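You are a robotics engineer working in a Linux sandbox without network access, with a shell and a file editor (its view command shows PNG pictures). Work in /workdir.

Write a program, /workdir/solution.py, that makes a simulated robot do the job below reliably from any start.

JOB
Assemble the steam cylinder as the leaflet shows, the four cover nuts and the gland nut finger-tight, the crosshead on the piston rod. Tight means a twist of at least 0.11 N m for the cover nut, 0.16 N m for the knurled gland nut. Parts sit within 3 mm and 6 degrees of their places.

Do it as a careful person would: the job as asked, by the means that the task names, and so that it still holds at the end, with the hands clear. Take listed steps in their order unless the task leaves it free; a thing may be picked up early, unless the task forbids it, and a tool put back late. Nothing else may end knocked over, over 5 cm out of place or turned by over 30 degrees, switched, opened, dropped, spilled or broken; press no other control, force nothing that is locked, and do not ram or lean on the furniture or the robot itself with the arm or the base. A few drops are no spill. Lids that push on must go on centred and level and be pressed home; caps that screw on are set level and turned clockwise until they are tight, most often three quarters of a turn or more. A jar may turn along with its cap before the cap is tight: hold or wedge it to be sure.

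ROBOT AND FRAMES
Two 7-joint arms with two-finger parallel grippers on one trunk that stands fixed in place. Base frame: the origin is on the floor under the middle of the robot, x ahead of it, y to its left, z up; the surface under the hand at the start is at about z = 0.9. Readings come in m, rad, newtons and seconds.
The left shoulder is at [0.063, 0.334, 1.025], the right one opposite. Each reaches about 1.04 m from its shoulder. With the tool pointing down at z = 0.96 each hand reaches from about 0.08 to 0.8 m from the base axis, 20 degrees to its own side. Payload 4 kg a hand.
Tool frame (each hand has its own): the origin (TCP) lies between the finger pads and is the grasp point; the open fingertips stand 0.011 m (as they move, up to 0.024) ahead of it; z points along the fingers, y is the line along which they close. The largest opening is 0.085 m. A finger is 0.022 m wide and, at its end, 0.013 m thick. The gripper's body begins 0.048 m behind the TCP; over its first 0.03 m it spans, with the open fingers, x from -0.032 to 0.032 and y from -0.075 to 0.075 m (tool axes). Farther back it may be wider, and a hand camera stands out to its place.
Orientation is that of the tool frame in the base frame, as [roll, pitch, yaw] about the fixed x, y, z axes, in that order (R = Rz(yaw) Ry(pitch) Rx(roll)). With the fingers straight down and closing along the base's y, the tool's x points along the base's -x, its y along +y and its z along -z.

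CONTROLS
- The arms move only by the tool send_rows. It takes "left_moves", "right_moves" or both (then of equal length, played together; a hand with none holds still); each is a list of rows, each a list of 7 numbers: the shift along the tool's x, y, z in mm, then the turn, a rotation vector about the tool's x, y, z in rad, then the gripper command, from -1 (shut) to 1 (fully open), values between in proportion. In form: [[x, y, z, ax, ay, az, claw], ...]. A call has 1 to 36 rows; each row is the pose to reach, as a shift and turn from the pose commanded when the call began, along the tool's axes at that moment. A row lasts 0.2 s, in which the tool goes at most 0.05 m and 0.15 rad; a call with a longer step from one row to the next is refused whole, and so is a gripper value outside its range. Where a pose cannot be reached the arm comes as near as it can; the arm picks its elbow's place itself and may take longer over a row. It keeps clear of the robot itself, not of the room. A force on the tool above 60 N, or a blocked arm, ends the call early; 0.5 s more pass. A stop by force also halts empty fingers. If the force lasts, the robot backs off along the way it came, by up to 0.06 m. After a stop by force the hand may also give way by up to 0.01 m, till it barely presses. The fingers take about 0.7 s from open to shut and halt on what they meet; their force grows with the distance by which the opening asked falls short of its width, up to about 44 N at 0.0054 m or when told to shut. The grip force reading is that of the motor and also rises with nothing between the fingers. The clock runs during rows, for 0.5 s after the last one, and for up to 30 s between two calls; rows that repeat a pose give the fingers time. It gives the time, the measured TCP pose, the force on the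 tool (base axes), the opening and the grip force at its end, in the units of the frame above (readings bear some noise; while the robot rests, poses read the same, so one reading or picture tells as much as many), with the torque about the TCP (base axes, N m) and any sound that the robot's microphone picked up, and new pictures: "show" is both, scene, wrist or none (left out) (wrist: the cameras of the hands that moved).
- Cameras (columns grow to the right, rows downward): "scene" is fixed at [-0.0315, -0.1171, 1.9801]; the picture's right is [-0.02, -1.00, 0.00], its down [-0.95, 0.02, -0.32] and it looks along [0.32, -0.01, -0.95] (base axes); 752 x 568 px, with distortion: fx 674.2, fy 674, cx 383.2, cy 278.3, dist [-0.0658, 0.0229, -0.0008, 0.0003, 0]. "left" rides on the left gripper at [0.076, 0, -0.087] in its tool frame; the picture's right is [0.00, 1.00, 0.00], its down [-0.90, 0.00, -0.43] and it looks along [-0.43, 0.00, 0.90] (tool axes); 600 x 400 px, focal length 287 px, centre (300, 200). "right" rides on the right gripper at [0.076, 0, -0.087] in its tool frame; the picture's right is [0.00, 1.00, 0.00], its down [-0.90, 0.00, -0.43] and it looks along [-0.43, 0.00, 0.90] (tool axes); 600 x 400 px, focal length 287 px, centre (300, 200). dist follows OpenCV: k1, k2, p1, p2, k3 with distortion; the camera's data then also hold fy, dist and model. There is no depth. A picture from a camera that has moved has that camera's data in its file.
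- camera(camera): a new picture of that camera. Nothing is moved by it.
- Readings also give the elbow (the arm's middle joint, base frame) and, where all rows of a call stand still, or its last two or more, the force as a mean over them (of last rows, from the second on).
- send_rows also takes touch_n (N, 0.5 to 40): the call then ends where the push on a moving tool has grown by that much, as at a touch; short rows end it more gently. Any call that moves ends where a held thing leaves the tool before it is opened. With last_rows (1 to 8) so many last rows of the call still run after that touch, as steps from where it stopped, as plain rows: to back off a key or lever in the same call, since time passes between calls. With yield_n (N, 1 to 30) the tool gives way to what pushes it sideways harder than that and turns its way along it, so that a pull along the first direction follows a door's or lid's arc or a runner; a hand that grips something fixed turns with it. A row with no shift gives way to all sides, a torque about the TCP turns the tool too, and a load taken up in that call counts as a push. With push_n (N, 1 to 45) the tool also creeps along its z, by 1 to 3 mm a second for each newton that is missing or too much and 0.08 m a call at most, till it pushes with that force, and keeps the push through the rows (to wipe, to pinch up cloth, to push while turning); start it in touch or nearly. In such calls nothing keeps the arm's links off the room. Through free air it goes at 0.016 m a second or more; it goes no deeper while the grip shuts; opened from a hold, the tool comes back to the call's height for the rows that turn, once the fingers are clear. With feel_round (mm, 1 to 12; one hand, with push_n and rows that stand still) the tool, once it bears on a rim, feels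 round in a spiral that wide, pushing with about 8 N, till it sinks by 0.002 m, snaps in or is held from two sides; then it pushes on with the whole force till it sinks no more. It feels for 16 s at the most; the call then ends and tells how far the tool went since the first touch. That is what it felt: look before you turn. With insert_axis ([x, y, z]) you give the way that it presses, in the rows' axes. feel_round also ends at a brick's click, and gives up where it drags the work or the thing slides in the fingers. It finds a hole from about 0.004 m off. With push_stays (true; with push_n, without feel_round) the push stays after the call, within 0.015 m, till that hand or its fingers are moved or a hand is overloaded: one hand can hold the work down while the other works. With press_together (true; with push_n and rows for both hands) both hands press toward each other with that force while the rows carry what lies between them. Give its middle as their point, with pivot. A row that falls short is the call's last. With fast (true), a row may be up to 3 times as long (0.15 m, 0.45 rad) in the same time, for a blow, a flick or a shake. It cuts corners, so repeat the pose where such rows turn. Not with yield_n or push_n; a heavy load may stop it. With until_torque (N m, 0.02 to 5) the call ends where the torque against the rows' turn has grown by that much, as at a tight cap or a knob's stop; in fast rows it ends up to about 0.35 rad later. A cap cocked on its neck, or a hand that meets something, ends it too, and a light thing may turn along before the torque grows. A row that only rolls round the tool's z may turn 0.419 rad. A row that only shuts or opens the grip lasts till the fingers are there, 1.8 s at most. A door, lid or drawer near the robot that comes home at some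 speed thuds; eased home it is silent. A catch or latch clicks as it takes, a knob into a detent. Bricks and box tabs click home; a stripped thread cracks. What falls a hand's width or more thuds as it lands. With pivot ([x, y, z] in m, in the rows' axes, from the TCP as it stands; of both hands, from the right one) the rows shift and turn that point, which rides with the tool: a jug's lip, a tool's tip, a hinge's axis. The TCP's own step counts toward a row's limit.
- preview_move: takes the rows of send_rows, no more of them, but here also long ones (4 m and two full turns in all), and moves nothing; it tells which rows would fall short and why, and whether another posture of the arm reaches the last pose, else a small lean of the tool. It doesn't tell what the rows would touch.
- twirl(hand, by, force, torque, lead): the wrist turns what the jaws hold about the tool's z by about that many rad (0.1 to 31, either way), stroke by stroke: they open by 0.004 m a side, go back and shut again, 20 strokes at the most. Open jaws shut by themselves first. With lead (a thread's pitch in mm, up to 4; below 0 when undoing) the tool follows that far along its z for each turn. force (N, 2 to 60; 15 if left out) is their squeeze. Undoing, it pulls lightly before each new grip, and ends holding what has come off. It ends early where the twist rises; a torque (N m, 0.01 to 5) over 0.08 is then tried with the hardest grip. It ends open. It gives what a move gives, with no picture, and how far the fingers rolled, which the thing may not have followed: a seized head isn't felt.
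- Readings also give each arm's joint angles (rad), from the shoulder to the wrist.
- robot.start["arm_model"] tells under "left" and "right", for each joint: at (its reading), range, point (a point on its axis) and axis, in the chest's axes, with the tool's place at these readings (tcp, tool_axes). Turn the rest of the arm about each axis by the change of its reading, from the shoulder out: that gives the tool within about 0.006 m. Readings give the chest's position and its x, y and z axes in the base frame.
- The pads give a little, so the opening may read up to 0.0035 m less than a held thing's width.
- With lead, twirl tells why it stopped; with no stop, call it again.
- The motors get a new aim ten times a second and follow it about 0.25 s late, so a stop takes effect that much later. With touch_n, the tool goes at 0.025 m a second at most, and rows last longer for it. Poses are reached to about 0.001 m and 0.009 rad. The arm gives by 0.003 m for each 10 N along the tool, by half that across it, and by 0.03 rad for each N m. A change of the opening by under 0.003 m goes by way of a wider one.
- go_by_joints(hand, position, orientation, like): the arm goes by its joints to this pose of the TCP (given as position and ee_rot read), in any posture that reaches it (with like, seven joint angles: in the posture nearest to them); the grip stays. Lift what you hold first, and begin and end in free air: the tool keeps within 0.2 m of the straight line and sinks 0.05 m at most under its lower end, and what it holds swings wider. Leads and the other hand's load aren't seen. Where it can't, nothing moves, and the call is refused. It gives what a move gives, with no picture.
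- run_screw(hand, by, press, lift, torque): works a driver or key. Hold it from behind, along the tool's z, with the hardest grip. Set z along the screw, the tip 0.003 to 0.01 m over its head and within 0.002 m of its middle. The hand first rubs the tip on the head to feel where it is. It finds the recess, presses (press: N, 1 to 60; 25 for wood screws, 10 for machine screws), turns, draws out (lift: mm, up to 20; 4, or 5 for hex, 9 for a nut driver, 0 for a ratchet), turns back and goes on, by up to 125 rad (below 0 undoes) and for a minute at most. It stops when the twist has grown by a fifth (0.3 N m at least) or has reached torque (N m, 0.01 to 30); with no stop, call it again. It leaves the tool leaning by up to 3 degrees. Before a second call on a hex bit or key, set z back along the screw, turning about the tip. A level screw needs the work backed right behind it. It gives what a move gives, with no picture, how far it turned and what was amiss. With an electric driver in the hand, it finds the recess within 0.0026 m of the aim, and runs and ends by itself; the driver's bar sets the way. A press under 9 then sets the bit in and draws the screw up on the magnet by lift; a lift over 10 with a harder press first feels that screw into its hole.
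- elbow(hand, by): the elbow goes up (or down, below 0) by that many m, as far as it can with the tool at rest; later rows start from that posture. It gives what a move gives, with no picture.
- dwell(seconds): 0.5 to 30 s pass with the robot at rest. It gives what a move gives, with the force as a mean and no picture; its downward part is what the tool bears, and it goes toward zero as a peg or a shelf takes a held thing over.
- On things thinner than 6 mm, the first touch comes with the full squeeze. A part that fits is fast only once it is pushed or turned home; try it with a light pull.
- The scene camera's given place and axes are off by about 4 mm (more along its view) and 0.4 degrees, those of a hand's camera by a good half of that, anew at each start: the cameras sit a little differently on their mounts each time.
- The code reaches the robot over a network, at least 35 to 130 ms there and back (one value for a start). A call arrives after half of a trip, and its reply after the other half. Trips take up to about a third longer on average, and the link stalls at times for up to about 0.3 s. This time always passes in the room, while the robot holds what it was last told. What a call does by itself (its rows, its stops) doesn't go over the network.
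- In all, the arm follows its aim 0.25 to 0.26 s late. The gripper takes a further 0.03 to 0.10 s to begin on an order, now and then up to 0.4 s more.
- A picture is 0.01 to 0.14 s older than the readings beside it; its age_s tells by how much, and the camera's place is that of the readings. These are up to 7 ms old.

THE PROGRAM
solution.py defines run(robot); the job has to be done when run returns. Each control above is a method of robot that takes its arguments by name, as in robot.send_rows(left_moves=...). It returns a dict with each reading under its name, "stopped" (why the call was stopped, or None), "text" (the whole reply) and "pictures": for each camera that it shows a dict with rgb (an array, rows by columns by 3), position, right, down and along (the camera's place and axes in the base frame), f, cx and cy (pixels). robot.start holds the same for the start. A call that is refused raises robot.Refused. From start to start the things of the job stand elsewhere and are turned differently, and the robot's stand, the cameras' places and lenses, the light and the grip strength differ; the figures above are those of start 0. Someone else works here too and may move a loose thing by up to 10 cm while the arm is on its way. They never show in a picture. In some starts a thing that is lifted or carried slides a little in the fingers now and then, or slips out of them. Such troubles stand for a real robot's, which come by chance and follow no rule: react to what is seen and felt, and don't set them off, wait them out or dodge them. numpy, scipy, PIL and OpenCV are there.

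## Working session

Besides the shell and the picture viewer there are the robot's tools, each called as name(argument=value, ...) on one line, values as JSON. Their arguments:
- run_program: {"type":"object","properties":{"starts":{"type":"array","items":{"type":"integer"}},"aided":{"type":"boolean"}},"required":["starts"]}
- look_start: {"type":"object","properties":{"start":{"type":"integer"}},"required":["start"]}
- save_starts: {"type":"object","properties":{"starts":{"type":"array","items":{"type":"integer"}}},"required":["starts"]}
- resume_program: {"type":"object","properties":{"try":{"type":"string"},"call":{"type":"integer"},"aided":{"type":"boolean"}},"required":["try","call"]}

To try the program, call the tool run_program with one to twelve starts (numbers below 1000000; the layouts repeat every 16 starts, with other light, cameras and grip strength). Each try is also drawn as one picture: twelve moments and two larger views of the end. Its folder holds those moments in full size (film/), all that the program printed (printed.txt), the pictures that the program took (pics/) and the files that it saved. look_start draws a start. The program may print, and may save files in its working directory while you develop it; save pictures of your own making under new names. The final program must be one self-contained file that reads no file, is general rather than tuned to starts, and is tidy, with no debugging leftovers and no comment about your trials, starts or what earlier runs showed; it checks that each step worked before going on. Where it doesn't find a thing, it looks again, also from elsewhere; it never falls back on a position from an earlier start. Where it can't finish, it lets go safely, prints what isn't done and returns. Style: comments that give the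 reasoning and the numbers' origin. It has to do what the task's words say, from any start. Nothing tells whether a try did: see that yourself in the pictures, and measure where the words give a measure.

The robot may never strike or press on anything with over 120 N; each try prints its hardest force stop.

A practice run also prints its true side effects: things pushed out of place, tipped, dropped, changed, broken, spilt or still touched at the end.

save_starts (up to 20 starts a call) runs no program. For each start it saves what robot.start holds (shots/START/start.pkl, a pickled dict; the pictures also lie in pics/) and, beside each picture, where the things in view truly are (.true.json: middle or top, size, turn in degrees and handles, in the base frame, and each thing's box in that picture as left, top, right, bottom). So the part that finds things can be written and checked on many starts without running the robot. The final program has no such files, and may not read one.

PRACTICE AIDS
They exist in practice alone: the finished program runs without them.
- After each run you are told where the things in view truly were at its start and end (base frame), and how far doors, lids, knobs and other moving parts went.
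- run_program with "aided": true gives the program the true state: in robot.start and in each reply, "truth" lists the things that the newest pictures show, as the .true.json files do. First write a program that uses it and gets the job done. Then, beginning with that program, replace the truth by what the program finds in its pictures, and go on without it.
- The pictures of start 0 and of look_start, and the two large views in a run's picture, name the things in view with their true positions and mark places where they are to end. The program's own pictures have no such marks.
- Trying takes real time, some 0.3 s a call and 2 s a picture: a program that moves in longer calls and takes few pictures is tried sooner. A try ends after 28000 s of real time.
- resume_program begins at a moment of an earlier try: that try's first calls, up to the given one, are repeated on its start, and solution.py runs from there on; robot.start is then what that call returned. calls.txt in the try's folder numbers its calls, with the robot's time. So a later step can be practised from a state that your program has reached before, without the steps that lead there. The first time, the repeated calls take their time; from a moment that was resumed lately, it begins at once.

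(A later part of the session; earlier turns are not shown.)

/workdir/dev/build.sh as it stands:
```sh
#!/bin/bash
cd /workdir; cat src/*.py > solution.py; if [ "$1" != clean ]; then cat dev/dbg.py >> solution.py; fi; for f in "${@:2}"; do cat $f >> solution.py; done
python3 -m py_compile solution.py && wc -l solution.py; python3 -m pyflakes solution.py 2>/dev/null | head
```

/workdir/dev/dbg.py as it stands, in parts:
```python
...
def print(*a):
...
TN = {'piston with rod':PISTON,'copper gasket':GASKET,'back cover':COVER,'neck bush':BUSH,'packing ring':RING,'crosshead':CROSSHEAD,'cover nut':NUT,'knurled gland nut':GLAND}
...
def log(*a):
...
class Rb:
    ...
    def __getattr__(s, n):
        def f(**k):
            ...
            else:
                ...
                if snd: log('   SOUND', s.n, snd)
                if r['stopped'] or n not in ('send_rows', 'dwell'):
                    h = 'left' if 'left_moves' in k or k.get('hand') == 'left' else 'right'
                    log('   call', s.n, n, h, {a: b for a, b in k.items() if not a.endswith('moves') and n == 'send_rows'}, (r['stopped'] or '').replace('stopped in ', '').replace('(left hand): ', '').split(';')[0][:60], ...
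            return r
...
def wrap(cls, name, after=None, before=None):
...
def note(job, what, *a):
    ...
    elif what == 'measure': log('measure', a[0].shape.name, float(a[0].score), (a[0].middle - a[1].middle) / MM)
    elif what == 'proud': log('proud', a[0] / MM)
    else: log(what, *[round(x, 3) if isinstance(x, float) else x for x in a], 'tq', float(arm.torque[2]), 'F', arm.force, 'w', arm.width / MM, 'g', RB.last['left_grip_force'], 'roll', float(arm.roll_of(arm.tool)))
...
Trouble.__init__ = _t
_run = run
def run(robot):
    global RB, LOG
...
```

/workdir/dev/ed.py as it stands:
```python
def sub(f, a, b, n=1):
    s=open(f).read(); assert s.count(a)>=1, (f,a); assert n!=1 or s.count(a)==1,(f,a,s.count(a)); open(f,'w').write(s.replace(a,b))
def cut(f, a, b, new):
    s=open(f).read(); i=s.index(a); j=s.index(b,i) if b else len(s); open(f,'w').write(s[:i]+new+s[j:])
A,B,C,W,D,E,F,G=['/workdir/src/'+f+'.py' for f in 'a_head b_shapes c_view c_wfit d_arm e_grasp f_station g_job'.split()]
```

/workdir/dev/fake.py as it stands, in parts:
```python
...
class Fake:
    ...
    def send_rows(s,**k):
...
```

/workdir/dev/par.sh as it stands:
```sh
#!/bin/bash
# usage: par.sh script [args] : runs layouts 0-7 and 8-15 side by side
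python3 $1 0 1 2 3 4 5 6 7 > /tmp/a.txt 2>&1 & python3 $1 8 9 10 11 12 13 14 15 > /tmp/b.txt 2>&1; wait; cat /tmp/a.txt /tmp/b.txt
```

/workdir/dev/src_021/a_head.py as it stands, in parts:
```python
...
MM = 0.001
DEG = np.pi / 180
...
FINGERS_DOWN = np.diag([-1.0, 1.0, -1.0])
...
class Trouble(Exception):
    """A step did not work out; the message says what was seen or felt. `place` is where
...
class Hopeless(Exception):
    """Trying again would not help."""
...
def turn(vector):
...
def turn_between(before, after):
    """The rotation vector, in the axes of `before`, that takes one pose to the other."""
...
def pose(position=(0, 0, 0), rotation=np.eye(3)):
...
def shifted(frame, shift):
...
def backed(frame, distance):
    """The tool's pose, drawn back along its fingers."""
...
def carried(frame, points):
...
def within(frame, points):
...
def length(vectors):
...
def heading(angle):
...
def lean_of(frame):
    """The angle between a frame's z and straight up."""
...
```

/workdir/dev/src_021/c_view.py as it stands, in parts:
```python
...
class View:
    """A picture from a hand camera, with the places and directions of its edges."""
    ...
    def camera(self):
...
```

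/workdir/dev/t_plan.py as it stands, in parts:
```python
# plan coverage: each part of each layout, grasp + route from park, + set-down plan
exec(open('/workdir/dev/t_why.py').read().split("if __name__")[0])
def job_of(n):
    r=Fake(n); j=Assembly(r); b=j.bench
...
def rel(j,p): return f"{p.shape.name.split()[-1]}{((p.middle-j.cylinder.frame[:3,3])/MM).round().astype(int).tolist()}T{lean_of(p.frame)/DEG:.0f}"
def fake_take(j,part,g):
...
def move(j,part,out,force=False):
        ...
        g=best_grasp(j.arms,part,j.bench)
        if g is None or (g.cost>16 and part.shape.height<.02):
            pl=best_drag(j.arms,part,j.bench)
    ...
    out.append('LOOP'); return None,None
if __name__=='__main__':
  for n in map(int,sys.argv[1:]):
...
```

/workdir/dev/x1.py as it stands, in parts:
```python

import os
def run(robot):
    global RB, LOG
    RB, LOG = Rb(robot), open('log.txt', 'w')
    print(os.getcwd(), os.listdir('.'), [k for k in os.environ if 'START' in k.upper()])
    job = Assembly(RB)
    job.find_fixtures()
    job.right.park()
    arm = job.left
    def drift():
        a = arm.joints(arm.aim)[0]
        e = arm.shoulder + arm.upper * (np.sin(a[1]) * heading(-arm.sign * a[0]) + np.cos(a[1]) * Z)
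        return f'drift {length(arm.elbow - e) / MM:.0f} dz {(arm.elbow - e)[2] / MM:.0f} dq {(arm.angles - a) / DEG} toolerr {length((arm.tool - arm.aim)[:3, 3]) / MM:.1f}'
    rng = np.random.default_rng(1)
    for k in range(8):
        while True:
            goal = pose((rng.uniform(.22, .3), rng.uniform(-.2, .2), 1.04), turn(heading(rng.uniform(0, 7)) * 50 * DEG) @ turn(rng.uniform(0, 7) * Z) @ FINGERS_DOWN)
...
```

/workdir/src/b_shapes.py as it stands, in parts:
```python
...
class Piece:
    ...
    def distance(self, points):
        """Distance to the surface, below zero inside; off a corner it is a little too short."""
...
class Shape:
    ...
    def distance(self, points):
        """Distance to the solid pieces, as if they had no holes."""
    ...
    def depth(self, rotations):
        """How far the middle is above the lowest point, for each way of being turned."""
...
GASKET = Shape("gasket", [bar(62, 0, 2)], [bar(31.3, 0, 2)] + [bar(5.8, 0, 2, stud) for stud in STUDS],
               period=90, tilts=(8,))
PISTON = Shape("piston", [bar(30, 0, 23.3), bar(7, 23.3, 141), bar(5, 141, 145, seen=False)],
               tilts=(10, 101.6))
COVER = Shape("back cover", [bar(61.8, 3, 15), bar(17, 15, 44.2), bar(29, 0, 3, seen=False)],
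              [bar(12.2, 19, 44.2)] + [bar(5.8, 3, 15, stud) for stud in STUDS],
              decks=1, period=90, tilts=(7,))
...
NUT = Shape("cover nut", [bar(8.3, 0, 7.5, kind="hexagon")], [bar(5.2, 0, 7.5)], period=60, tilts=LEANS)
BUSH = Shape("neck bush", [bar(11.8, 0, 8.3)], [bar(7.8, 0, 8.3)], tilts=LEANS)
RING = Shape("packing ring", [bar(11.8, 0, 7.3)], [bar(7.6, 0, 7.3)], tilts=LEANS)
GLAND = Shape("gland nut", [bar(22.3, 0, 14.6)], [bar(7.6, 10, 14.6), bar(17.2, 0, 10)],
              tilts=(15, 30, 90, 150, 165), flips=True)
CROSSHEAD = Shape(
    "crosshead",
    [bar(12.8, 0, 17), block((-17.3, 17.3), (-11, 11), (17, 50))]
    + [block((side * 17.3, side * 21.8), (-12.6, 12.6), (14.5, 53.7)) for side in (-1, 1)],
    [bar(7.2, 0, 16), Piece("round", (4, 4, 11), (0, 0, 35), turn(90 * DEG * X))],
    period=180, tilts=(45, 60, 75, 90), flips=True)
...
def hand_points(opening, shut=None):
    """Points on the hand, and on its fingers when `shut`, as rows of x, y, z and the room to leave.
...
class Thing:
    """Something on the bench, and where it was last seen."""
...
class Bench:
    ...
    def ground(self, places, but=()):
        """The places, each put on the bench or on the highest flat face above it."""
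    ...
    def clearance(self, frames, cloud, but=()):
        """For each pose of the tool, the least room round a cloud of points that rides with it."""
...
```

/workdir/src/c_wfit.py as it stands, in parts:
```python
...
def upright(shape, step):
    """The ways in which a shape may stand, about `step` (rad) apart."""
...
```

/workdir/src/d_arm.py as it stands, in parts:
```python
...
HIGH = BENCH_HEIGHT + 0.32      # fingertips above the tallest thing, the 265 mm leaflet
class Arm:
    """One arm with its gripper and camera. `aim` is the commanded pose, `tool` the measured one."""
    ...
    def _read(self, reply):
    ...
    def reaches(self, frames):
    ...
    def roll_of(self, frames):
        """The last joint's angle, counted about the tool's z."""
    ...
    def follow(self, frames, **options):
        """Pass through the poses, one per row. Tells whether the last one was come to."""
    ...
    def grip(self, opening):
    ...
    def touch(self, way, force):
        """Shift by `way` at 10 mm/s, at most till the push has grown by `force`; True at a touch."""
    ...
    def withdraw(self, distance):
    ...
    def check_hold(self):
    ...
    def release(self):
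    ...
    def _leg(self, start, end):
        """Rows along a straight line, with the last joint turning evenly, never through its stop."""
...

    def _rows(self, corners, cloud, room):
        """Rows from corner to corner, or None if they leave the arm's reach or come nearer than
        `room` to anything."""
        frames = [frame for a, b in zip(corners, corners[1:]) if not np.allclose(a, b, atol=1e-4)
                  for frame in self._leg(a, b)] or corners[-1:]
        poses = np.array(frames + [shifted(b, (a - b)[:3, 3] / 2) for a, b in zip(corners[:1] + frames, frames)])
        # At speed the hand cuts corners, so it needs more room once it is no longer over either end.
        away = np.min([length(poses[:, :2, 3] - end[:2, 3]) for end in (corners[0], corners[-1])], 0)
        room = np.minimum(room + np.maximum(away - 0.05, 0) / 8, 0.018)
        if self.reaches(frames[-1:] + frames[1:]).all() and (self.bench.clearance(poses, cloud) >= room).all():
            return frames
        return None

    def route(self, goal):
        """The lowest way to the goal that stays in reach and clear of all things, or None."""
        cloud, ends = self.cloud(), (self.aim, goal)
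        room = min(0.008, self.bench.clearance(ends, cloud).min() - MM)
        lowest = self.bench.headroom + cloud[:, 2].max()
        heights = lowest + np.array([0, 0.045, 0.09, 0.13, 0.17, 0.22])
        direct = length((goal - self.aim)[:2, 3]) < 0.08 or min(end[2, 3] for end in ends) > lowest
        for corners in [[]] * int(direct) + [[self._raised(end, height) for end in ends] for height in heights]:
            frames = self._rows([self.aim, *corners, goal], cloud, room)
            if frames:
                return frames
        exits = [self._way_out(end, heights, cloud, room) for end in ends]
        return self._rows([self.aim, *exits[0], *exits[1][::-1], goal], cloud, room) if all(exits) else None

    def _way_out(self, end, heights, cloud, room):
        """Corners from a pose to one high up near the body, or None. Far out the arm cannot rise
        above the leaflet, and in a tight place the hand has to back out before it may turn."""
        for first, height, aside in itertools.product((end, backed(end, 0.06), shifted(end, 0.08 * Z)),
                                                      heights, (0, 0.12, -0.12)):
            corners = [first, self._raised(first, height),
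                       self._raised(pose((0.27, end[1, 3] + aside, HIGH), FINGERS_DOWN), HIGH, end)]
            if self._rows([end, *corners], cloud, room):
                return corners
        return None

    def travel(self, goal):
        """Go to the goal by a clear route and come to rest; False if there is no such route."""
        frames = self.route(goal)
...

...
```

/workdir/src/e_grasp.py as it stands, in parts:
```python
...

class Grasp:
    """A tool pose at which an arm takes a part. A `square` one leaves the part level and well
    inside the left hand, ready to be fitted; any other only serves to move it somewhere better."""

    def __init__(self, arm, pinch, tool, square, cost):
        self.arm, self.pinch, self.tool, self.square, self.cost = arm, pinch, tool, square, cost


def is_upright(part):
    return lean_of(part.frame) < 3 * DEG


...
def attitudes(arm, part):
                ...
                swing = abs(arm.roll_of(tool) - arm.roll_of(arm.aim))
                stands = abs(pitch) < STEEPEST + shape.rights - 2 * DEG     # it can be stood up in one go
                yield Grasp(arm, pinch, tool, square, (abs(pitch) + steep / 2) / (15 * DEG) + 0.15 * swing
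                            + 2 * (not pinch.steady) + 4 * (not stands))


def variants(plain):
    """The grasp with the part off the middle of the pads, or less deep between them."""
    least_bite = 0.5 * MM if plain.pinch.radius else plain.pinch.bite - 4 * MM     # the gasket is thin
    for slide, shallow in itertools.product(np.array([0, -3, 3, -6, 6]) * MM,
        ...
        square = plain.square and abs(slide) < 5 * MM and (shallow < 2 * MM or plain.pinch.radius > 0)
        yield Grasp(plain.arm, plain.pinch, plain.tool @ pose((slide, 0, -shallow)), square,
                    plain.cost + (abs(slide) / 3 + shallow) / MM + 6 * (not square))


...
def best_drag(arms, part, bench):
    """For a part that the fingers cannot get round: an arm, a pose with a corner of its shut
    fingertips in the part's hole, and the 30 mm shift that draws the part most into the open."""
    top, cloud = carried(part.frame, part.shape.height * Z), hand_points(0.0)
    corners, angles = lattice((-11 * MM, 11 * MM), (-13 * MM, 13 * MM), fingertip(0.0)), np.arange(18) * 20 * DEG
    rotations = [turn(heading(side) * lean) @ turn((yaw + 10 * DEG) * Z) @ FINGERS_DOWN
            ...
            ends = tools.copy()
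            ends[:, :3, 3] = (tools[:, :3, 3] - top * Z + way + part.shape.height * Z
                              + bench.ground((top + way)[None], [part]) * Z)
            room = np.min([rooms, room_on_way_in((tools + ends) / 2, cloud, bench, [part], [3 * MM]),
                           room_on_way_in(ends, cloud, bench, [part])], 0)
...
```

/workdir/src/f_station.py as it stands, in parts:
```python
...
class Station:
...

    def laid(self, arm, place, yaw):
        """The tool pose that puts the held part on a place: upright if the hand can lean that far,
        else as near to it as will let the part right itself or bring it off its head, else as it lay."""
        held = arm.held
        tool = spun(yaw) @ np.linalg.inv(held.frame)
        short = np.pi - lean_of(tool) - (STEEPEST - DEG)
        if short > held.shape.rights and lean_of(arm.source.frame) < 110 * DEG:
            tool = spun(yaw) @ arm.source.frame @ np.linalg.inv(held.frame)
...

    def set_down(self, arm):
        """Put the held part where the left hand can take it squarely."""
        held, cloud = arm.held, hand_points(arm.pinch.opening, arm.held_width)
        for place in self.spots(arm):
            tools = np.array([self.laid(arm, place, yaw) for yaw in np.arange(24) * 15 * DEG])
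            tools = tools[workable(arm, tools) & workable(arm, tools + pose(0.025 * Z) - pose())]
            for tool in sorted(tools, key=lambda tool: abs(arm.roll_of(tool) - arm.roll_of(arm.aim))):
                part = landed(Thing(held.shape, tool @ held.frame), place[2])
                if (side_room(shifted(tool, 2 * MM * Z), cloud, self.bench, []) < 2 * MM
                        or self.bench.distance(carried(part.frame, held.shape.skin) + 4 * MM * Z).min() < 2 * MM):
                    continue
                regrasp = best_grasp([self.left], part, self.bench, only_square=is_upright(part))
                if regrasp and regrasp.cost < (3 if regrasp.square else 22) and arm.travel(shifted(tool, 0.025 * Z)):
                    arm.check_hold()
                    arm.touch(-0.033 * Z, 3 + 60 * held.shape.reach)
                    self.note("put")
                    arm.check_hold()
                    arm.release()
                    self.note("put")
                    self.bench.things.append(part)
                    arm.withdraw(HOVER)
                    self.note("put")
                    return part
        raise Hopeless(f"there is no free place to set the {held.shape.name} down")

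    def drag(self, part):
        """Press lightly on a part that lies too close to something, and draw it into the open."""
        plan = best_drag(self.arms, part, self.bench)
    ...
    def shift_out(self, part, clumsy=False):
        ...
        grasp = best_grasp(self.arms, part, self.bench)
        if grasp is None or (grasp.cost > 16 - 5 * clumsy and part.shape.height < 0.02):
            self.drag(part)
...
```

```bash
cd /workdir; python3 - <<'E'
exec(open('dev/ed.py').read())
cut(D,'    def _rows(self, corners, cloud, room):','    def travel(','''    def _rows(self, corners, cloud, room):
        """Rows from corner to corner, or None if they leave the arm's reach or come nearer than
        `room` to anything."""
        frames = [frame for a, b in zip(corners, corners[1:]) if not np.allclose(a, b, atol=1e-4)
                  for frame in self._leg(a, b)] or corners[-1:]
        if not self.reaches(frames[-1:] + frames[1:]).all():
            return None
        poses = np.array([(shifted(b, (a - b)[:3, 3] / 2) @ pose(rotation=turn(turn_between(b, a) / 2)), b)
                          for a, b in zip(corners[:1] + frames, frames)]).reshape(-1, 4, 4)
        # At speed the hand cuts corners. So it needs more room once it is no longer over either
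        # end, and takes half steps where it has little.
        away = np.min([length(poses[:, :2, 3] - end[:2, 3]) for end in (corners[0], corners[-1])], 0)
        rooms = self.bench.clearance(poses, cloud)
        if (rooms < np.minimum(room + np.maximum(away - 0.05, 0) / 8, 0.018)).any():
            return None
        return list(poses[(rooms < 0.012) | (np.arange(len(poses)) % 2 == 1)])

    def route(self, goal):
        """The lowest way to the goal that stays in reach and clear of all things, or None."""
        cloud, ends = self.cloud(), (self.aim, goal)
        room = min(0.008, self.bench.clearance(ends, cloud).min() - MM)
        lowest = self.bench.headroom + cloud[:, 2].max()
        heights = lowest + np.array([0, 0.045, 0.09, 0.13, 0.17, 0.22])
        direct = length((goal - self.aim)[:2, 3]) < 0.08 or min(end[2, 3] for end in ends) > lowest
        for corners in [[]] * int(direct) + [[self._raised(end, height) for end in ends] for height in heights]:
            frames = self._rows([self.aim, *corners, goal], cloud, room)
            if frames:
                return frames
        for room in (room, min(room, 3 * MM)):
            exits = [self._way_out(end, heights, cloud, room) for end in ends]
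            frames = all(exits) and self._rows([self.aim, *exits[0], *exits[1][::-1], goal], cloud, room)
            if frames:
                return frames
        return None

    def _way_out(self, end, heights, cloud, room):
        """Corners from a pose to one high up near the body, or None. Far out the arm cannot rise
        above the leaflet, and in a tight place the hand has to edge out before it may turn."""
        firsts = [end, backed(end, 0.06)] + [shifted(end, rise * Z + 0.02 * heading(side * 45 * DEG))
                                             for rise in (0.08, 0.03) for side in range(8)]
        for first in (first for first in firsts if self._rows([end, first], cloud, room)):
            for height, aside in itertools.product(heights, (0, 0.12, -0.12)):
                corners = [first, self._raised(first, height),
                           self._raised(pose((0.27, end[1, 3] + aside, HIGH), FINGERS_DOWN), HIGH, end)]
                if self._rows([end, *corners], cloud, room):
                    return corners
        return None

''')
E
cat > dev/t_rand.py <<'E'
# random drop positions: is there a plan?
exec(open('/workdir/dev/t_plan.py').read().split("\nif __name__")[0])
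def scatter(j,sh,tilt,rng):
    C=j.cylinder.frame[:3,3]
    while True:
        xy=C+[rng.uniform(-.16,.2),rng.uniform(-.45,.3) if sh.reach<.05 else rng.uniform(-.2,.35),0]
        if sh.reach<.05 and rng.random()<.4: xy=C+heading(rng.uniform(0,7))*rng.uniform(.07,.14)
        R=turn(rng.uniform(0,7)*Z)@turn(tilt*DEG*Y)@turn((rng.uniform(0,7) if not sh.period else 0)*Z)
        g=j.bench.ground(xy[None])[0]
        p=Thing(sh,pose(g+sh.depth(R)*Z-R@sh.middle,R))
        pts=carried(p.frame,sh.skin)
        if j.bench.distance(pts+1*MM*Z).min()>0.5*MM and (g[2]<.901 or (j.bench.ground(pts)[:,2]>g[2]-MM).mean()>.8): return p
if __name__=='__main__':
  for n in map(int,sys.argv[1:]):
    rng=np.random.default_rng(n+int(os.environ.get('SEED',0)))
    for sh,tilt in ((PISTON,101.6),(PISTON,101.6),(CROSSHEAD,90),(CROSSHEAD,58),(NUT,0),(NUT,0),(RING,0),(GLAND,0),(GLAND,180),(GASKET,0),(COVER,0)):
        if os.environ.get('ONLY') and os.environ['ONLY'] not in sh.name: continue
        t=time.time(); j=job_of(n); b=j.bench; out=[]
        order=[GASKET,PISTON,COVER,NUT,BUSH,RING,GLAND,CROSSHEAD]; k=order.index(sh)
        b.things=[t for t in b.things if t.shape not in order[:k+1]]
        for s,h in((GASKET,FLANGE),(PISTON,BORE_BOTTOM),(COVER,COVER_SEAT))[:k]: b.things.append(Thing(s,j.seat(h))); j.fitted.append(b.things[-1])
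        if k>1: b.headroom=.969
        p=scatter(j,sh,tilt,rng); b.things.append(p); s0=rel(j,p)
        try:
            part,g=move(j,p,out)
            if part and not fake_take(j,part,g): out.append('NOROUTE')
        except Trouble as e: out.append('TROUBLE '+str(e))
        s=' | '.join(out)
        if any(w in s for w in('NO','DRAG','LOOP','TROUBLE')) or len(out)>1 or time.time()-t>30: print(n,round(time.time()-t),'s',s0,':',s,flush=True)
E
python3 dev/t_plan.py 1 15 & python3 dev/t_plan.py 2 13; wait;  timeout 550 dev/par.sh dev/t_rand.py
```

```text
1 14 s 174 nut[-114, 5, 4]T0 r6>nut[-128, -45, 4]T0 | bush[16, -103, 4]T0 l1>bush[127, 100, 4]T0 | crosshead[-133, -530, 27]T0 r6>crosshead[-88, -435, 27]T0
2 14 s 196 nut[13, -81, 9]T59 l15>nut[122, 100, 4]T0 | nut[-152, -505, 4]T0 r8>nut[-123, -75, 4]T0 | crosshead[-18, -182, 25]T57 r11>crosshead[-78, -435, 27]T0
13 21 s 168 nut[62, -81, 9]T45 DRAG None left  | nut[35, 67, 14]T0 DRAG None left  | nut[-93, -352, 12]T0 r6>nut[-88, 125, 4]T0 | nut[-89, -407, 7]T0 r6>nut[-88, 145, 7]T0 | crosshead[-95, -477, 27]T0 r6>crosshead[-88, 150, 27]T0
15 23 s 243 ring[-110, 22, 4]T0 l0>ring[-88, 130, 4]T0 | bush[28, -103, 4]T0 l0>bush[122, 105, 4]T0 | nut[-62, -445, 4]T0 r6>nut[-23, 135, 4]T0 | ring[152, -96, 4]T0 r7>ring[32, 135, 4]T0 | nut[-141, -490, 7]T0 r6>nut[-88, 145, 7]T0 | crosshead[-76, -393, 13]T90 r13>crosshead[147, 105, 27]T0
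0 1 s nut[135, -33, 7]T180 : nut[135, -33, 7]T180 DRAG 23 NOPLAN
0 7 s gasket[190, 289, 1]T0 : gasket[190, 289, 1]T0 DRAG None left 
1 1 s nut[125, -38, 7]T180 : nut[125, -38, 7]T180 DRAG 23 NOPLAN
1 6 s gasket[-83, 152, 1]T0 : gasket[-83, 152, 1]T0 DRAG None left 
2 5 s piston[-61, 162, 21]T102 : piston[-61, 162, 21]T102 l18>piston[-63, 200, 20]T102 | piston[-63, 200, 20]T102 l18>piston[-58, 200, 20]T102 | piston[-58, 200, 20]T102 l18>piston[-53, 200, 20]T102 | piston[-53, 200, 20]T102 l14>piston[-53, 200, 73]T0 | LOOP
2 4 s crosshead[101, 19, 22]T90 : crosshead[101, 19, 22]T90 DRAG None left 
2 1 s nut[21, 253, 7]T180 : nut[21, 253, 7]T180 DRAG 23 NOPLAN
2 11 s gasket[43, 224, 1]T0 : gasket[43, 224, 1]T0 DRAG None left 
3 2 s crosshead[-78, 107, 22]T90 : crosshead[-78, 107, 22]T90 l20>crosshead[-63, 155, 22]T90 | crosshead[-63, 155, 22]T90 l17>crosshead[-83, 150, 27]T0
3 4 s nut[60, -107, 4]T0 : nut[60, -107, 4]T0 DRAG None left 
3 7 s ring[-64, 40, 14]T0 : ring[-64, 40, 14]T0 DRAG None right 
3 1 s nut[106, 15, 7]T180 : nut[106, 15, 7]T180 DRAG None NOPLAN
3 7 s gasket[181, 263, 1]T0 : gasket[181, 263, 1]T0 DRAG None left 
4 2 s piston[180, 81, 21]T102 : piston[180, 81, 21]T102 l18>piston[197, 150, 20]T102 | piston[197, 150, 20]T102 l13>piston[197, 150, 73]T0
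4 4 s crosshead[102, 23, 25]T58 : crosshead[102, 23, 25]T58 l23>crosshead[147, 110, 25]T58 | crosshead[147, 110, 25]T58 r11>crosshead[127, 105, 27]T0
4 2 s nut[-130, 31, 7]T180 : nut[-130, 31, 7]T180 DRAG 23 NOPLAN
4 8 s gasket[-138, 234, 1]T0 : gasket[-138, 234, 1]T0 DRAG None left 
5 8 s nut[15, -113, 4]T0 : nut[15, -113, 4]T0 DRAG 19 left 
5 1 s nut[67, 251, 7]T180 : nut[67, 251, 7]T180 DRAG 23 NOPLAN
5 9 s gasket[-92, 253, 1]T0 : gasket[-92, 253, 1]T0 DRAG None left 
6 1 s nut[196, 232, 7]T180 : nut[196, 232, 7]T180 DRAG 23 NOPLAN
6 5 s gasket[183, 20, 1]T0 : gasket[183, 20, 1]T0 DRAG None left 
7 1 s crosshead[198, 144, 22]T90 : crosshead[198, 144, 22]T90 l18>crosshead[197, 160, 22]T90 | crosshead[197, 160, 22]T90 l18>crosshead[197, 175, 22]T90 | crosshead[197, 175, 22]T90 l18>crosshead[197, 190, 22]T90 | crosshead[197, 190, 22]T90 l18>crosshead[197, 205, 22]T90 | LOOP
7 1 s nut[144, 259, 7]T180 : nut[144, 259, 7]T180 DRAG 23 NOPLAN
7 5 s gasket[-95, 286, 1]T0 : gasket[-95, 286, 1]T0 DRAG None left 
8 1 s nut[-132, 13, 7]T180 : nut[-132, 13, 7]T180 DRAG 23 NOPLAN
8 6 s gasket[-124, 258, 1]T0 : gasket[-124, 258, 1]T0 DRAG None left 
9 4 s piston[153, -42, 21]T102 : piston[153, -42, 21]T102 l19>piston[197, 100, 21]T102 | piston[197, 100, 21]T102 l14>piston[197, 100, 73]T0
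9 1 s crosshead[196, 290, 22]T90 : crosshead[196, 290, 22]T90 l18>crosshead[197, 290, 22]T90 | crosshead[197, 290, 22]T90 l18>crosshead[197, 290, 22]T90 | crosshead[197, 290, 22]T90 l18>crosshead[197, 290, 22]T90 | crosshead[197, 290, 22]T90 l18>crosshead[197, 290, 22]T90 | LOOP
9 2 s nut[-103, -39, 7]T180 : nut[-103, -39, 7]T180 DRAG None NOPLAN
9 11 s gasket[-63, 245, 1]T0 : gasket[-63, 245, 1]T0 DRAG None left 
10 1 s crosshead[-76, 125, 22]T90 : crosshead[-76, 125, 22]T90 l18>crosshead[-83, 150, 22]T90 | crosshead[-83, 150, 22]T90 l18>crosshead[-48, 155, 27]T0
10 1 s nut[-7, 108, 7]T180 : nut[-7, 108, 7]T180 DRAG 23 NOPLAN
10 8 s gasket[-94, 233, 1]T0 : gasket[-94, 233, 1]T0 DRAG None left 
11 2 s piston[-114, 75, 20]T102 : piston[-114, 75, 20]T102 l20>piston[197, 345, 20]T102 | piston[197, 345, 20]T102 l13>piston[197, 345, 73]T0
11 6 s crosshead[-105, -49, 22]T90 : crosshead[-105, -49, 22]T90 DRAG None left 
11 1 s nut[-32, 135, 7]T180 : nut[-32, 135, 7]T180 DRAG 23 NOPLAN
11 6 s gasket[-72, 265, 1]T0 : gasket[-72, 265, 1]T0 DRAG None left 
12 3 s piston[33, 107, 20]T102 : piston[33, 107, 20]T102 l19>piston[187, 120, 20]T102 | piston[187, 120, 20]T102 l14>piston[197, 125, 73]T0
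12 1 s nut[126, 195, 7]T180 : nut[126, 195, 7]T180 DRAG 23 NOPLAN
12 9 s gasket[-134, 213, 1]T0 : gasket[-134, 213, 1]T0 DRAG None left 
13 3 s crosshead[-26, -249, 25]T58 : crosshead[-26, -249, 25]T58 DRAG None left 
13 1 s nut[37, 119, 7]T180 : nut[37, 119, 7]T180 DRAG 23 NOPLAN
13 12 s gasket[-58, 190, 1]T0 : gasket[-58, 190, 1]T0 DRAG None left 
14 4 s piston[139, -1, 21]T102 : piston[139, -1, 21]T102 l19>piston[192, 105, 20]T102 | piston[192, 105, 20]T102 l18>piston[192, 105, 20]T102 | piston[192, 105, 20]T102 l18>piston[192, 105, 20]T102 | piston[192, 105, 20]T102 l18>piston[192, 105, 20]T102 | LOOP
14 3 s piston[71, 102, 20]T102 : piston[71, 102, 20]T102 l19>piston[172, 150, 20]T102 | piston[172, 150, 20]T102 l14>piston[187, 125, 73]T0
14 6 s nut[92, -72, 4]T0 : nut[92, -72, 4]T0 DRAG 17 left 
14 3 s nut[42, -119, 7]T0 : nut[42, -119, 7]T0 DRAG None left 
14 1 s nut[-133, 292, 7]T180 : nut[-133, 292, 7]T180 DRAG 23 NOPLAN
14 8 s gasket[-119, 232, 1]T0 : gasket[-119, 232, 1]T0 DRAG None left 
15 2 s piston[40, 318, 21]T102 : piston[40, 318, 21]T102 l18>piston[197, 345, 21]T102 | piston[197, 345, 21]T102 l14>piston[197, 345, 73]T0
15 6 s ring[-67, 34, 14]T0 : ring[-67, 34, 14]T0 DRAG None NOPLAN
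15 1 s nut[50, 175, 7]T180 : nut[50, 175, 7]T180 DRAG 23 NOPLAN
15 12 s gasket[-85, 170, 1]T0 : gasket[-85, 170, 1]T0 DRAG None left 
```

```bash
cd /workdir; python3 - <<'E'
exec(open('dev/ed.py').read())
cut(E,'class Grasp:','def is_upright(','''class Grasp:
    """A tool pose at which an arm takes a part. A `square` one leaves the part level and well
    inside the left hand, ready to be fitted; any other only serves to move it somewhere better.
    With one that `stands`, the hand can lean far enough to set the part upright."""

    def __init__(self, arm, pinch, tool, square, stands, cost):
        self.arm, self.pinch, self.tool = arm, pinch, tool
        self.square, self.stands, self.cost = square, stands, cost


''')
sub(E,'''                stands = abs(pitch) < STEEPEST + shape.rights - 2 * DEG     # it can be stood up in one go
                yield Grasp(arm, pinch, tool, square, (abs(pitch) + steep / 2) / (15 * DEG) + 0.15 * swing
                            + 2 * (not pinch.steady) + 4 * (not stands))
''','''                stands = abs(pitch) < STEEPEST + shape.rights - 4 * DEG
                cost = (abs(pitch) + steep / 2) / (15 * DEG) + 0.15 * swing + 2 * (not pinch.steady) + 6 * (not stands)
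                yield Grasp(arm, pinch, tool, square, stands, cost)
''')
sub(E,'least_bite = 0.5 * MM if','least_bite = 0.1 * MM if')
sub(E,'''plain.tool @ pose((slide, 0, -shallow)), square,
''','''plain.tool @ pose((slide, 0, -shallow)), square, plain.stands,
''')
sub(E,'''    top, cloud = carried(part.frame, part.shape.height * Z), hand_points(0.0)
''','''    column = part.middle + np.arange(0, part.shape.reach, 0.5 * MM)[:, None] * Z
    top, cloud = column[part.distance(column) <= 0][-1], hand_points(0.0)
''')
sub(E,'''            ends[:, :3, 3] = (tools[:, :3, 3] - top * Z + way + part.shape.height * Z
                              + bench.ground((top + way)[None], [part]) * Z)
''','''            ends[:, :3, 3] += way + np.diff(bench.ground(np.array([top, top + way]), [part]), axis=0) * Z
''')
sub(E,"fingertips in the part's hole, and","fingertips on the part or in its hole, and")
sub(F,"if regrasp and regrasp.cost < (3 if regrasp.square else 22) and arm.travel(shifted(tool, 0.025 * Z)):","""if (regrasp and regrasp.stands and (regrasp.cost < 3 or not is_upright(part))
                        and arm.travel(shifted(tool, 0.025 * Z))):""")
sub(F,"part.shape.height < 0.02):","part.shape.reach < 0.02):")
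sub('dev/t_plan.py','part.shape.height<.02','part.shape.reach<.02')
# debug wrapper
s=open('dev/dbg.py').read()
s=s.replace("    elif what == 'proud'","""    elif what == 'put':
        a = job.left if job.left.aim[2, 3] < 1.1 else job.right
        if a.source.shape.reach > .02 and not is_upright(a.source):
            RB.camera(camera=a.side); log('   put', [(t['centre'], t['tilt'], t['foot_top_z']) for t in RB.truth if TN.get(t['name']) is a.source.shape], 'w', a.width / MM, 'F', a.force, 'lean', float(180 - lean_of(a.tool) / DEG), 'pic', RB.pic)
    elif what == 'proud'""")
s=s.replace("_run = run\n","""import os
START = int(os.getcwd().rsplit('start', 1)[-1]) if 'start' in os.getcwd() else -1
_look = Arm.look
def look(self):
    pic = self.robot.camera(camera=self.side)['pictures'][self.side]
    v = View(pic, self.lens, self.width); v.n, v.side, v.truth = RB.pic, self.side, RB.truth
    v.raw = dict(pic, rgb=cv2.imencode('.png', pic['rgb'])[1]); return v
Arm.look = look
def dump(j, views, *a):
    if j.fitted or getattr(j, 'dumps', 0):
        pickle.dump(dict(things=[(t.shape.name, t.frame, t in j.fitted) for t in j.bench.things], args=a, lens={x.side: (x.lens.mount, x.lens.error) for x in j.arms},
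                     views=[(v.raw, v.side, v.opening, v.n, v.truth) for v in views]), open(f'stock{RB.pic}.pkl', 'wb'))
    j.dumps = 1
wrap(Station, 'take_stock', None, dump)
_run = run
""")
s=s.replace("if r['stopped'] or n not in ('send_rows', 'dwell'):","if r['stopped'] or n not in ('send_rows', 'dwell', 'elbow'):")
s=s.replace(".split(';')[0][:60]",".split(';')[0].replace('the force on the tool changed by as much as was asked', 'TOUCH')[:60]")
open('dev/dbg.py','w').write(s)
E
ONLY=piston dev/par.sh dev/t_rand.py; ONLY=cross dev/par.sh dev/t_rand.py; ONLY=gas dev/par.sh dev/t_rand.py;  ONLY=gland timeout 200 dev/par.sh dev/t_rand.py
```

```text
2 3 s piston[-61, 162, 21]T102 : piston[-61, 162, 21]T102 l20>piston[-63, 200, 20]T102 | piston[-63, 200, 20]T102 l14>piston[-53, 200, 73]T0
4 2 s piston[180, 81, 21]T102 : piston[180, 81, 21]T102 l20>piston[197, 150, 20]T102 | piston[197, 150, 20]T102 l13>piston[197, 150, 73]T0
9 3 s piston[153, -42, 21]T102 : piston[153, -42, 21]T102 l21>piston[197, 100, 21]T102 | piston[197, 100, 21]T102 l14>piston[197, 100, 73]T0
11 3 s piston[-114, 75, 20]T102 : piston[-114, 75, 20]T102 l22>piston[197, 345, 20]T102 | piston[197, 345, 20]T102 l13>piston[197, 345, 73]T0
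12 3 s piston[33, 107, 20]T102 : piston[33, 107, 20]T102 l21>piston[187, 120, 20]T102 | piston[187, 120, 20]T102 l14>piston[197, 125, 73]T0
14 4 s piston[139, -1, 21]T102 : piston[139, -1, 21]T102 l21>piston[192, 105, 20]T102 | piston[192, 105, 20]T102 l14>piston[192, 140, 73]T0
14 2 s piston[71, 102, 20]T102 : piston[71, 102, 20]T102 l21>piston[172, 150, 20]T102 | piston[172, 150, 20]T102 l14>piston[187, 125, 73]T0
15 2 s piston[40, 318, 21]T102 : piston[40, 318, 21]T102 l20>piston[197, 345, 21]T102 | piston[197, 345, 21]T102 l14>piston[197, 345, 73]T0
0 1 s crosshead[126, 15, 22]T90 : crosshead[126, 15, 22]T90 l20>crosshead[157, 105, 22]T90 | crosshead[157, 105, 22]T90 l13>crosshead[192, 150, 27]T0
0 8 s crosshead[58, 97, 25]T58 : crosshead[58, 97, 25]T58 DRAG None left 
2 9 s crosshead[-120, -56, 22]T90 : crosshead[-120, -56, 22]T90 DRAG None left 
3 4 s crosshead[-20, -117, 22]T90 : crosshead[-20, -117, 22]T90 r21>crosshead[-128, -70, 22]T90 | crosshead[-128, -70, 22]T90 r13>crosshead[-128, -50, 27]T0
3 1 s crosshead[-78, 107, 25]T58 : crosshead[-78, 107, 25]T58 l20>crosshead[-63, 155, 25]T58 | crosshead[-63, 155, 25]T58 l11>crosshead[-83, 150, 27]T0
4 5 s crosshead[180, -67, 22]T90 : crosshead[180, -67, 22]T90 r22>crosshead[127, 105, 22]T90 | crosshead[127, 105, 22]T90 l13>crosshead[167, 150, 27]T0
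6 2 s crosshead[-121, 69, 22]T90 : crosshead[-121, 69, 22]T90 l22>crosshead[-88, 150, 22]T90 | crosshead[-88, 150, 22]T90 l14>crosshead[-88, 150, 27]T0
9 1 s crosshead[98, 237, 22]T90 : crosshead[98, 237, 22]T90 l20>crosshead[127, 240, 22]T90 | crosshead[127, 240, 22]T90 l13>crosshead[162, 195, 27]T0
11 3 s crosshead[-114, -76, 22]T90 : crosshead[-114, -76, 22]T90 r20>crosshead[-128, -70, 22]T90 | crosshead[-128, -70, 22]T90 l13>crosshead[-88, 150, 27]T0
12 4 s crosshead[-23, 96, 22]T90 : crosshead[-23, 96, 22]T90 DRAG None left 
0 5 s nut[103, -42, 7]T180 : nut[103, -42, 7]T180 l30>nut[152, 105, 23]T84 | nut[152, 105, 23]T84 r10>nut[172, 105, 7]T0
1 3 s nut[-66, 180, 7]T180 : nut[-66, 180, 7]T180 l25>nut[-88, 225, 23]T84 | nut[-88, 225, 23]T84 l10>nut[-88, 255, 7]T0
2 15 s nut[-45, 243, 7]T180 : nut[-45, 243, 7]T180 l25>nut[-33, 185, 23]T84 | nut[-33, 185, 23]T84 l11 NOSPOT
3 2 s nut[161, -11, 7]T180 : nut[161, -11, 7]T180 l25>nut[177, 100, 23]T84 | nut[177, 100, 23]T84 l11>nut[182, 100, 7]T0
4 5 s nut[106, -20, 7]T180 : nut[106, -20, 7]T180 l30>nut[147, 105, 23]T84 | nut[147, 105, 23]T84 r10>nut[162, 105, 7]T0
5 5 s nut[132, 47, 7]T180 : nut[132, 47, 7]T180 l25>nut[157, 100, 23]T84 | nut[157, 100, 23]T84 r10>nut[177, 100, 7]T0
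6 5 s nut[121, 46, 7]T180 : nut[121, 46, 7]T180 l25>nut[162, 105, 23]T84 | nut[162, 105, 23]T84 r10>nut[182, 105, 7]T0
7 5 s nut[-105, 3, 7]T180 : nut[-105, 3, 7]T180 r25>nut[-128, -45, 23]T84 | nut[-128, -45, 23]T84 l11>nut[-88, 145, 7]T0
8 2 s nut[-26, -370, 7]T180 : nut[-26, -370, 7]T180 DRAG None right 
9 3 s nut[124, -63, 7]T180 : nut[124, -63, 7]T180 l25>nut[147, 100, 23]T84 | nut[147, 100, 23]T84 l10>nut[162, 100, 7]T0
10 2 s nut[74, 178, 7]T180 : nut[74, 178, 7]T180 l25>nut[72, 235, 23]T84 | nut[72, 235, 23]T84 l10>nut[57, 295, 7]T0
11 7 s nut[106, 39, 7]T180 : nut[106, 39, 7]T180 DRAG None left 
12 4 s nut[-137, 253, 7]T180 : nut[-137, 253, 7]T180 l25>nut[-88, 195, 23]T84 | nut[-88, 195, 23]T84 l11>nut[-58, 150, 7]T0
13 4 s nut[138, 12, 7]T180 : nut[138, 12, 7]T180 l25>nut[182, 100, 23]T84 | nut[182, 100, 23]T84 r10>nut[197, 100, 7]T0
14 4 s nut[7, 219, 7]T180 : nut[7, 219, 7]T180 l25>nut[2, 275, 23]T84 | nut[2, 275, 23]T84 l11>nut[-38, 305, 7]T0
15 6 s nut[122, 22, 7]T180 : nut[122, 22, 7]T180 l25>nut[147, 105, 23]T84 | nut[147, 105, 23]T84 r10>nut[162, 105, 7]T0
```

```bash
cd /workdir; python3 - <<'E'
exec(open('dev/ed.py').read())
cut(F,'    def set_down(self, arm):','    def drag(self, part):','''    def set_down(self, arm):
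        """Put the held part where the left hand can take it squarely; failing that, anywhere."""
        held, cloud = arm.held, hand_points(arm.pinch.opening, arm.held_width)
        for choosy, place in itertools.product((True, False), list(itertools.islice(self.spots(arm), 60))):
            tools = np.array([self.laid(arm, place, yaw, choosy) for yaw in np.arange(24) * 15 * DEG])
            tools = tools[workable(arm, tools) & workable(arm, tools + pose(0.025 * Z) - pose())]
            for tool in sorted(tools, key=lambda tool: abs(arm.roll_of(tool) - arm.roll_of(arm.aim))):
                part = landed(Thing(held.shape, tool @ held.frame), place[2])
                if (side_room(shifted(tool, 2 * MM * Z), cloud, self.bench, []) < 2 * MM
                        or self.bench.distance(carried(part.frame, held.shape.skin) + 4 * MM * Z).min() < 2 * MM):
                    continue
                regrasp = best_grasp([self.left], part, self.bench, only_square=is_upright(part))
                handy = regrasp and regrasp.stands and (regrasp.cost < 3 or not is_upright(part))
                if (handy or not choosy) and arm.travel(shifted(tool, 0.025 * Z)):
                    arm.check_hold()
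                    arm.touch(-0.033 * Z, 3 + 60 * held.shape.reach)
                    self.note("put")
                    arm.check_hold()
                    arm.release()
                    self.note("put")
                    self.bench.things.append(part)
                    arm.withdraw(HOVER)
                    self.note("put")
                    return part
        raise Hopeless(f"there is no free place to set the {held.shape.name} down")

''')
sub(F,'''    def laid(self, arm, place, yaw):
        """The tool pose that puts the held part on a place: upright if the hand can lean that far,
        else as near to it as will let the part right itself or bring it off its head, else as it lay."""
''','''    def laid(self, arm, place, yaw, righting):
        """The tool pose that puts the held part on a place. If `righting`, that is upright, or so near
        to it that the part rights itself or at least comes off its head; otherwise it is as it lay."""
''')
sub(F,"if short > held.shape.rights and lean_of(arm.source.frame) < 110 * DEG:","if not righting or (short > held.shape.rights and lean_of(arm.source.frame) < 110 * DEG):")
E
cat > dev/x2.py <<'E'

# experiments: START -> (steps, {shape: [fractions of the carry at which it is dropped]})
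PLAN = {}
def exp_run(robot, steps, drops):
    job = Assembly(robot)
    _travel = Arm.travel
    def travel(self, goal):
        if self.held is not None and drops.get(self.held.shape) and length((goal[:3, 3] - job.cylinder.middle)[:2]) < .06:
            frames = self.route(goal); u = drops[self.held.shape].pop(0)
            way = np.array([length((f - goal)[:2, 3]) for f in frames])
            k = max(1, int(np.argmax(way <= max(u, way.min() + 1e-9))) - 1)
            frames = (frames + [goal] * 4)[:k + 3]
            self.follow(frames[:max(0, k - 20)])
            part, start = frames[max(0, k - 20):], self.aim
            rows = [[*map(float, np.r_[within(start, f[:3, 3]) / MM, turn_between(start, f)]), 1.0 if i >= len(part) - 3 else -1.0] for i, f in enumerate(part)]
            self._read(self.robot.send_rows(**{self.side + '_moves': rows})); self.aim = self.tool
            self.grip(0.0)
            RB.camera(camera='scene'); log('DROPPED', self.held.shape.name, 'hand', (self.tool - job.cylinder.frame)[:3, 3] / MM, [((t['centre'] - job.cylinder.frame[:3, 3]) / MM, t['tilt']) for t in RB.truth if TN.get(t['name']) is self.held.shape], 'pic', RB.pic)
            raise Trouble('injected drop')
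        return _travel(self, goal)
    Arm.travel = travel
    def carry():
        job.bring([job.seat(.15, yaw=y * np.pi / 2) for y in range(4)], ROD_TOP); job.set_down(job.left)
    S = dict(gasket=(GASKET, job.fit_gasket), piston=(PISTON, job.fit_piston), room=(None, job.clear_surroundings), cover=(COVER, job.fit_cover),
             nut=(NUT, job.fit_nut), bush=(BUSH, job.fit_packing), ring=(RING, job.fit_packing), gland=(GLAND, job.fit_gland), cross=(CROSSHEAD, job.fit_crosshead),
             xcross=(CROSSHEAD, carry), xgland=(GLAND, carry), xnut=(NUT, carry), xring=(RING, carry))
    try:
        job.survey()
        for s in steps.split():
            job.attempt(*S[s]); print('done', s)
    except (Trouble, Hopeless, robot.Refused) as t:
        print('GIVING UP', t)
    job.finish()
_full = _run
def _run(robot):
    return exp_run(robot, *PLAN[START]) if START in PLAN else _full(robot)
E
cat > dev/p.py <<'E'
PLAN.update({2: ('xcross', {}), 15: ('xcross', {}), 13: ('gasket piston room', {}),
  101: ('gasket piston', {PISTON: [.2]}), 102: ('gasket piston', {PISTON: [.02]}), 103: ('gasket', {GASKET: [.15]}), 104: ('gasket', {GASKET: [.03]}),
  105: ('xcross', {CROSSHEAD: [.2]})})
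E
dev/build.sh x dev/x2.py dev/p.py
```

```text
1980 solution.py
```

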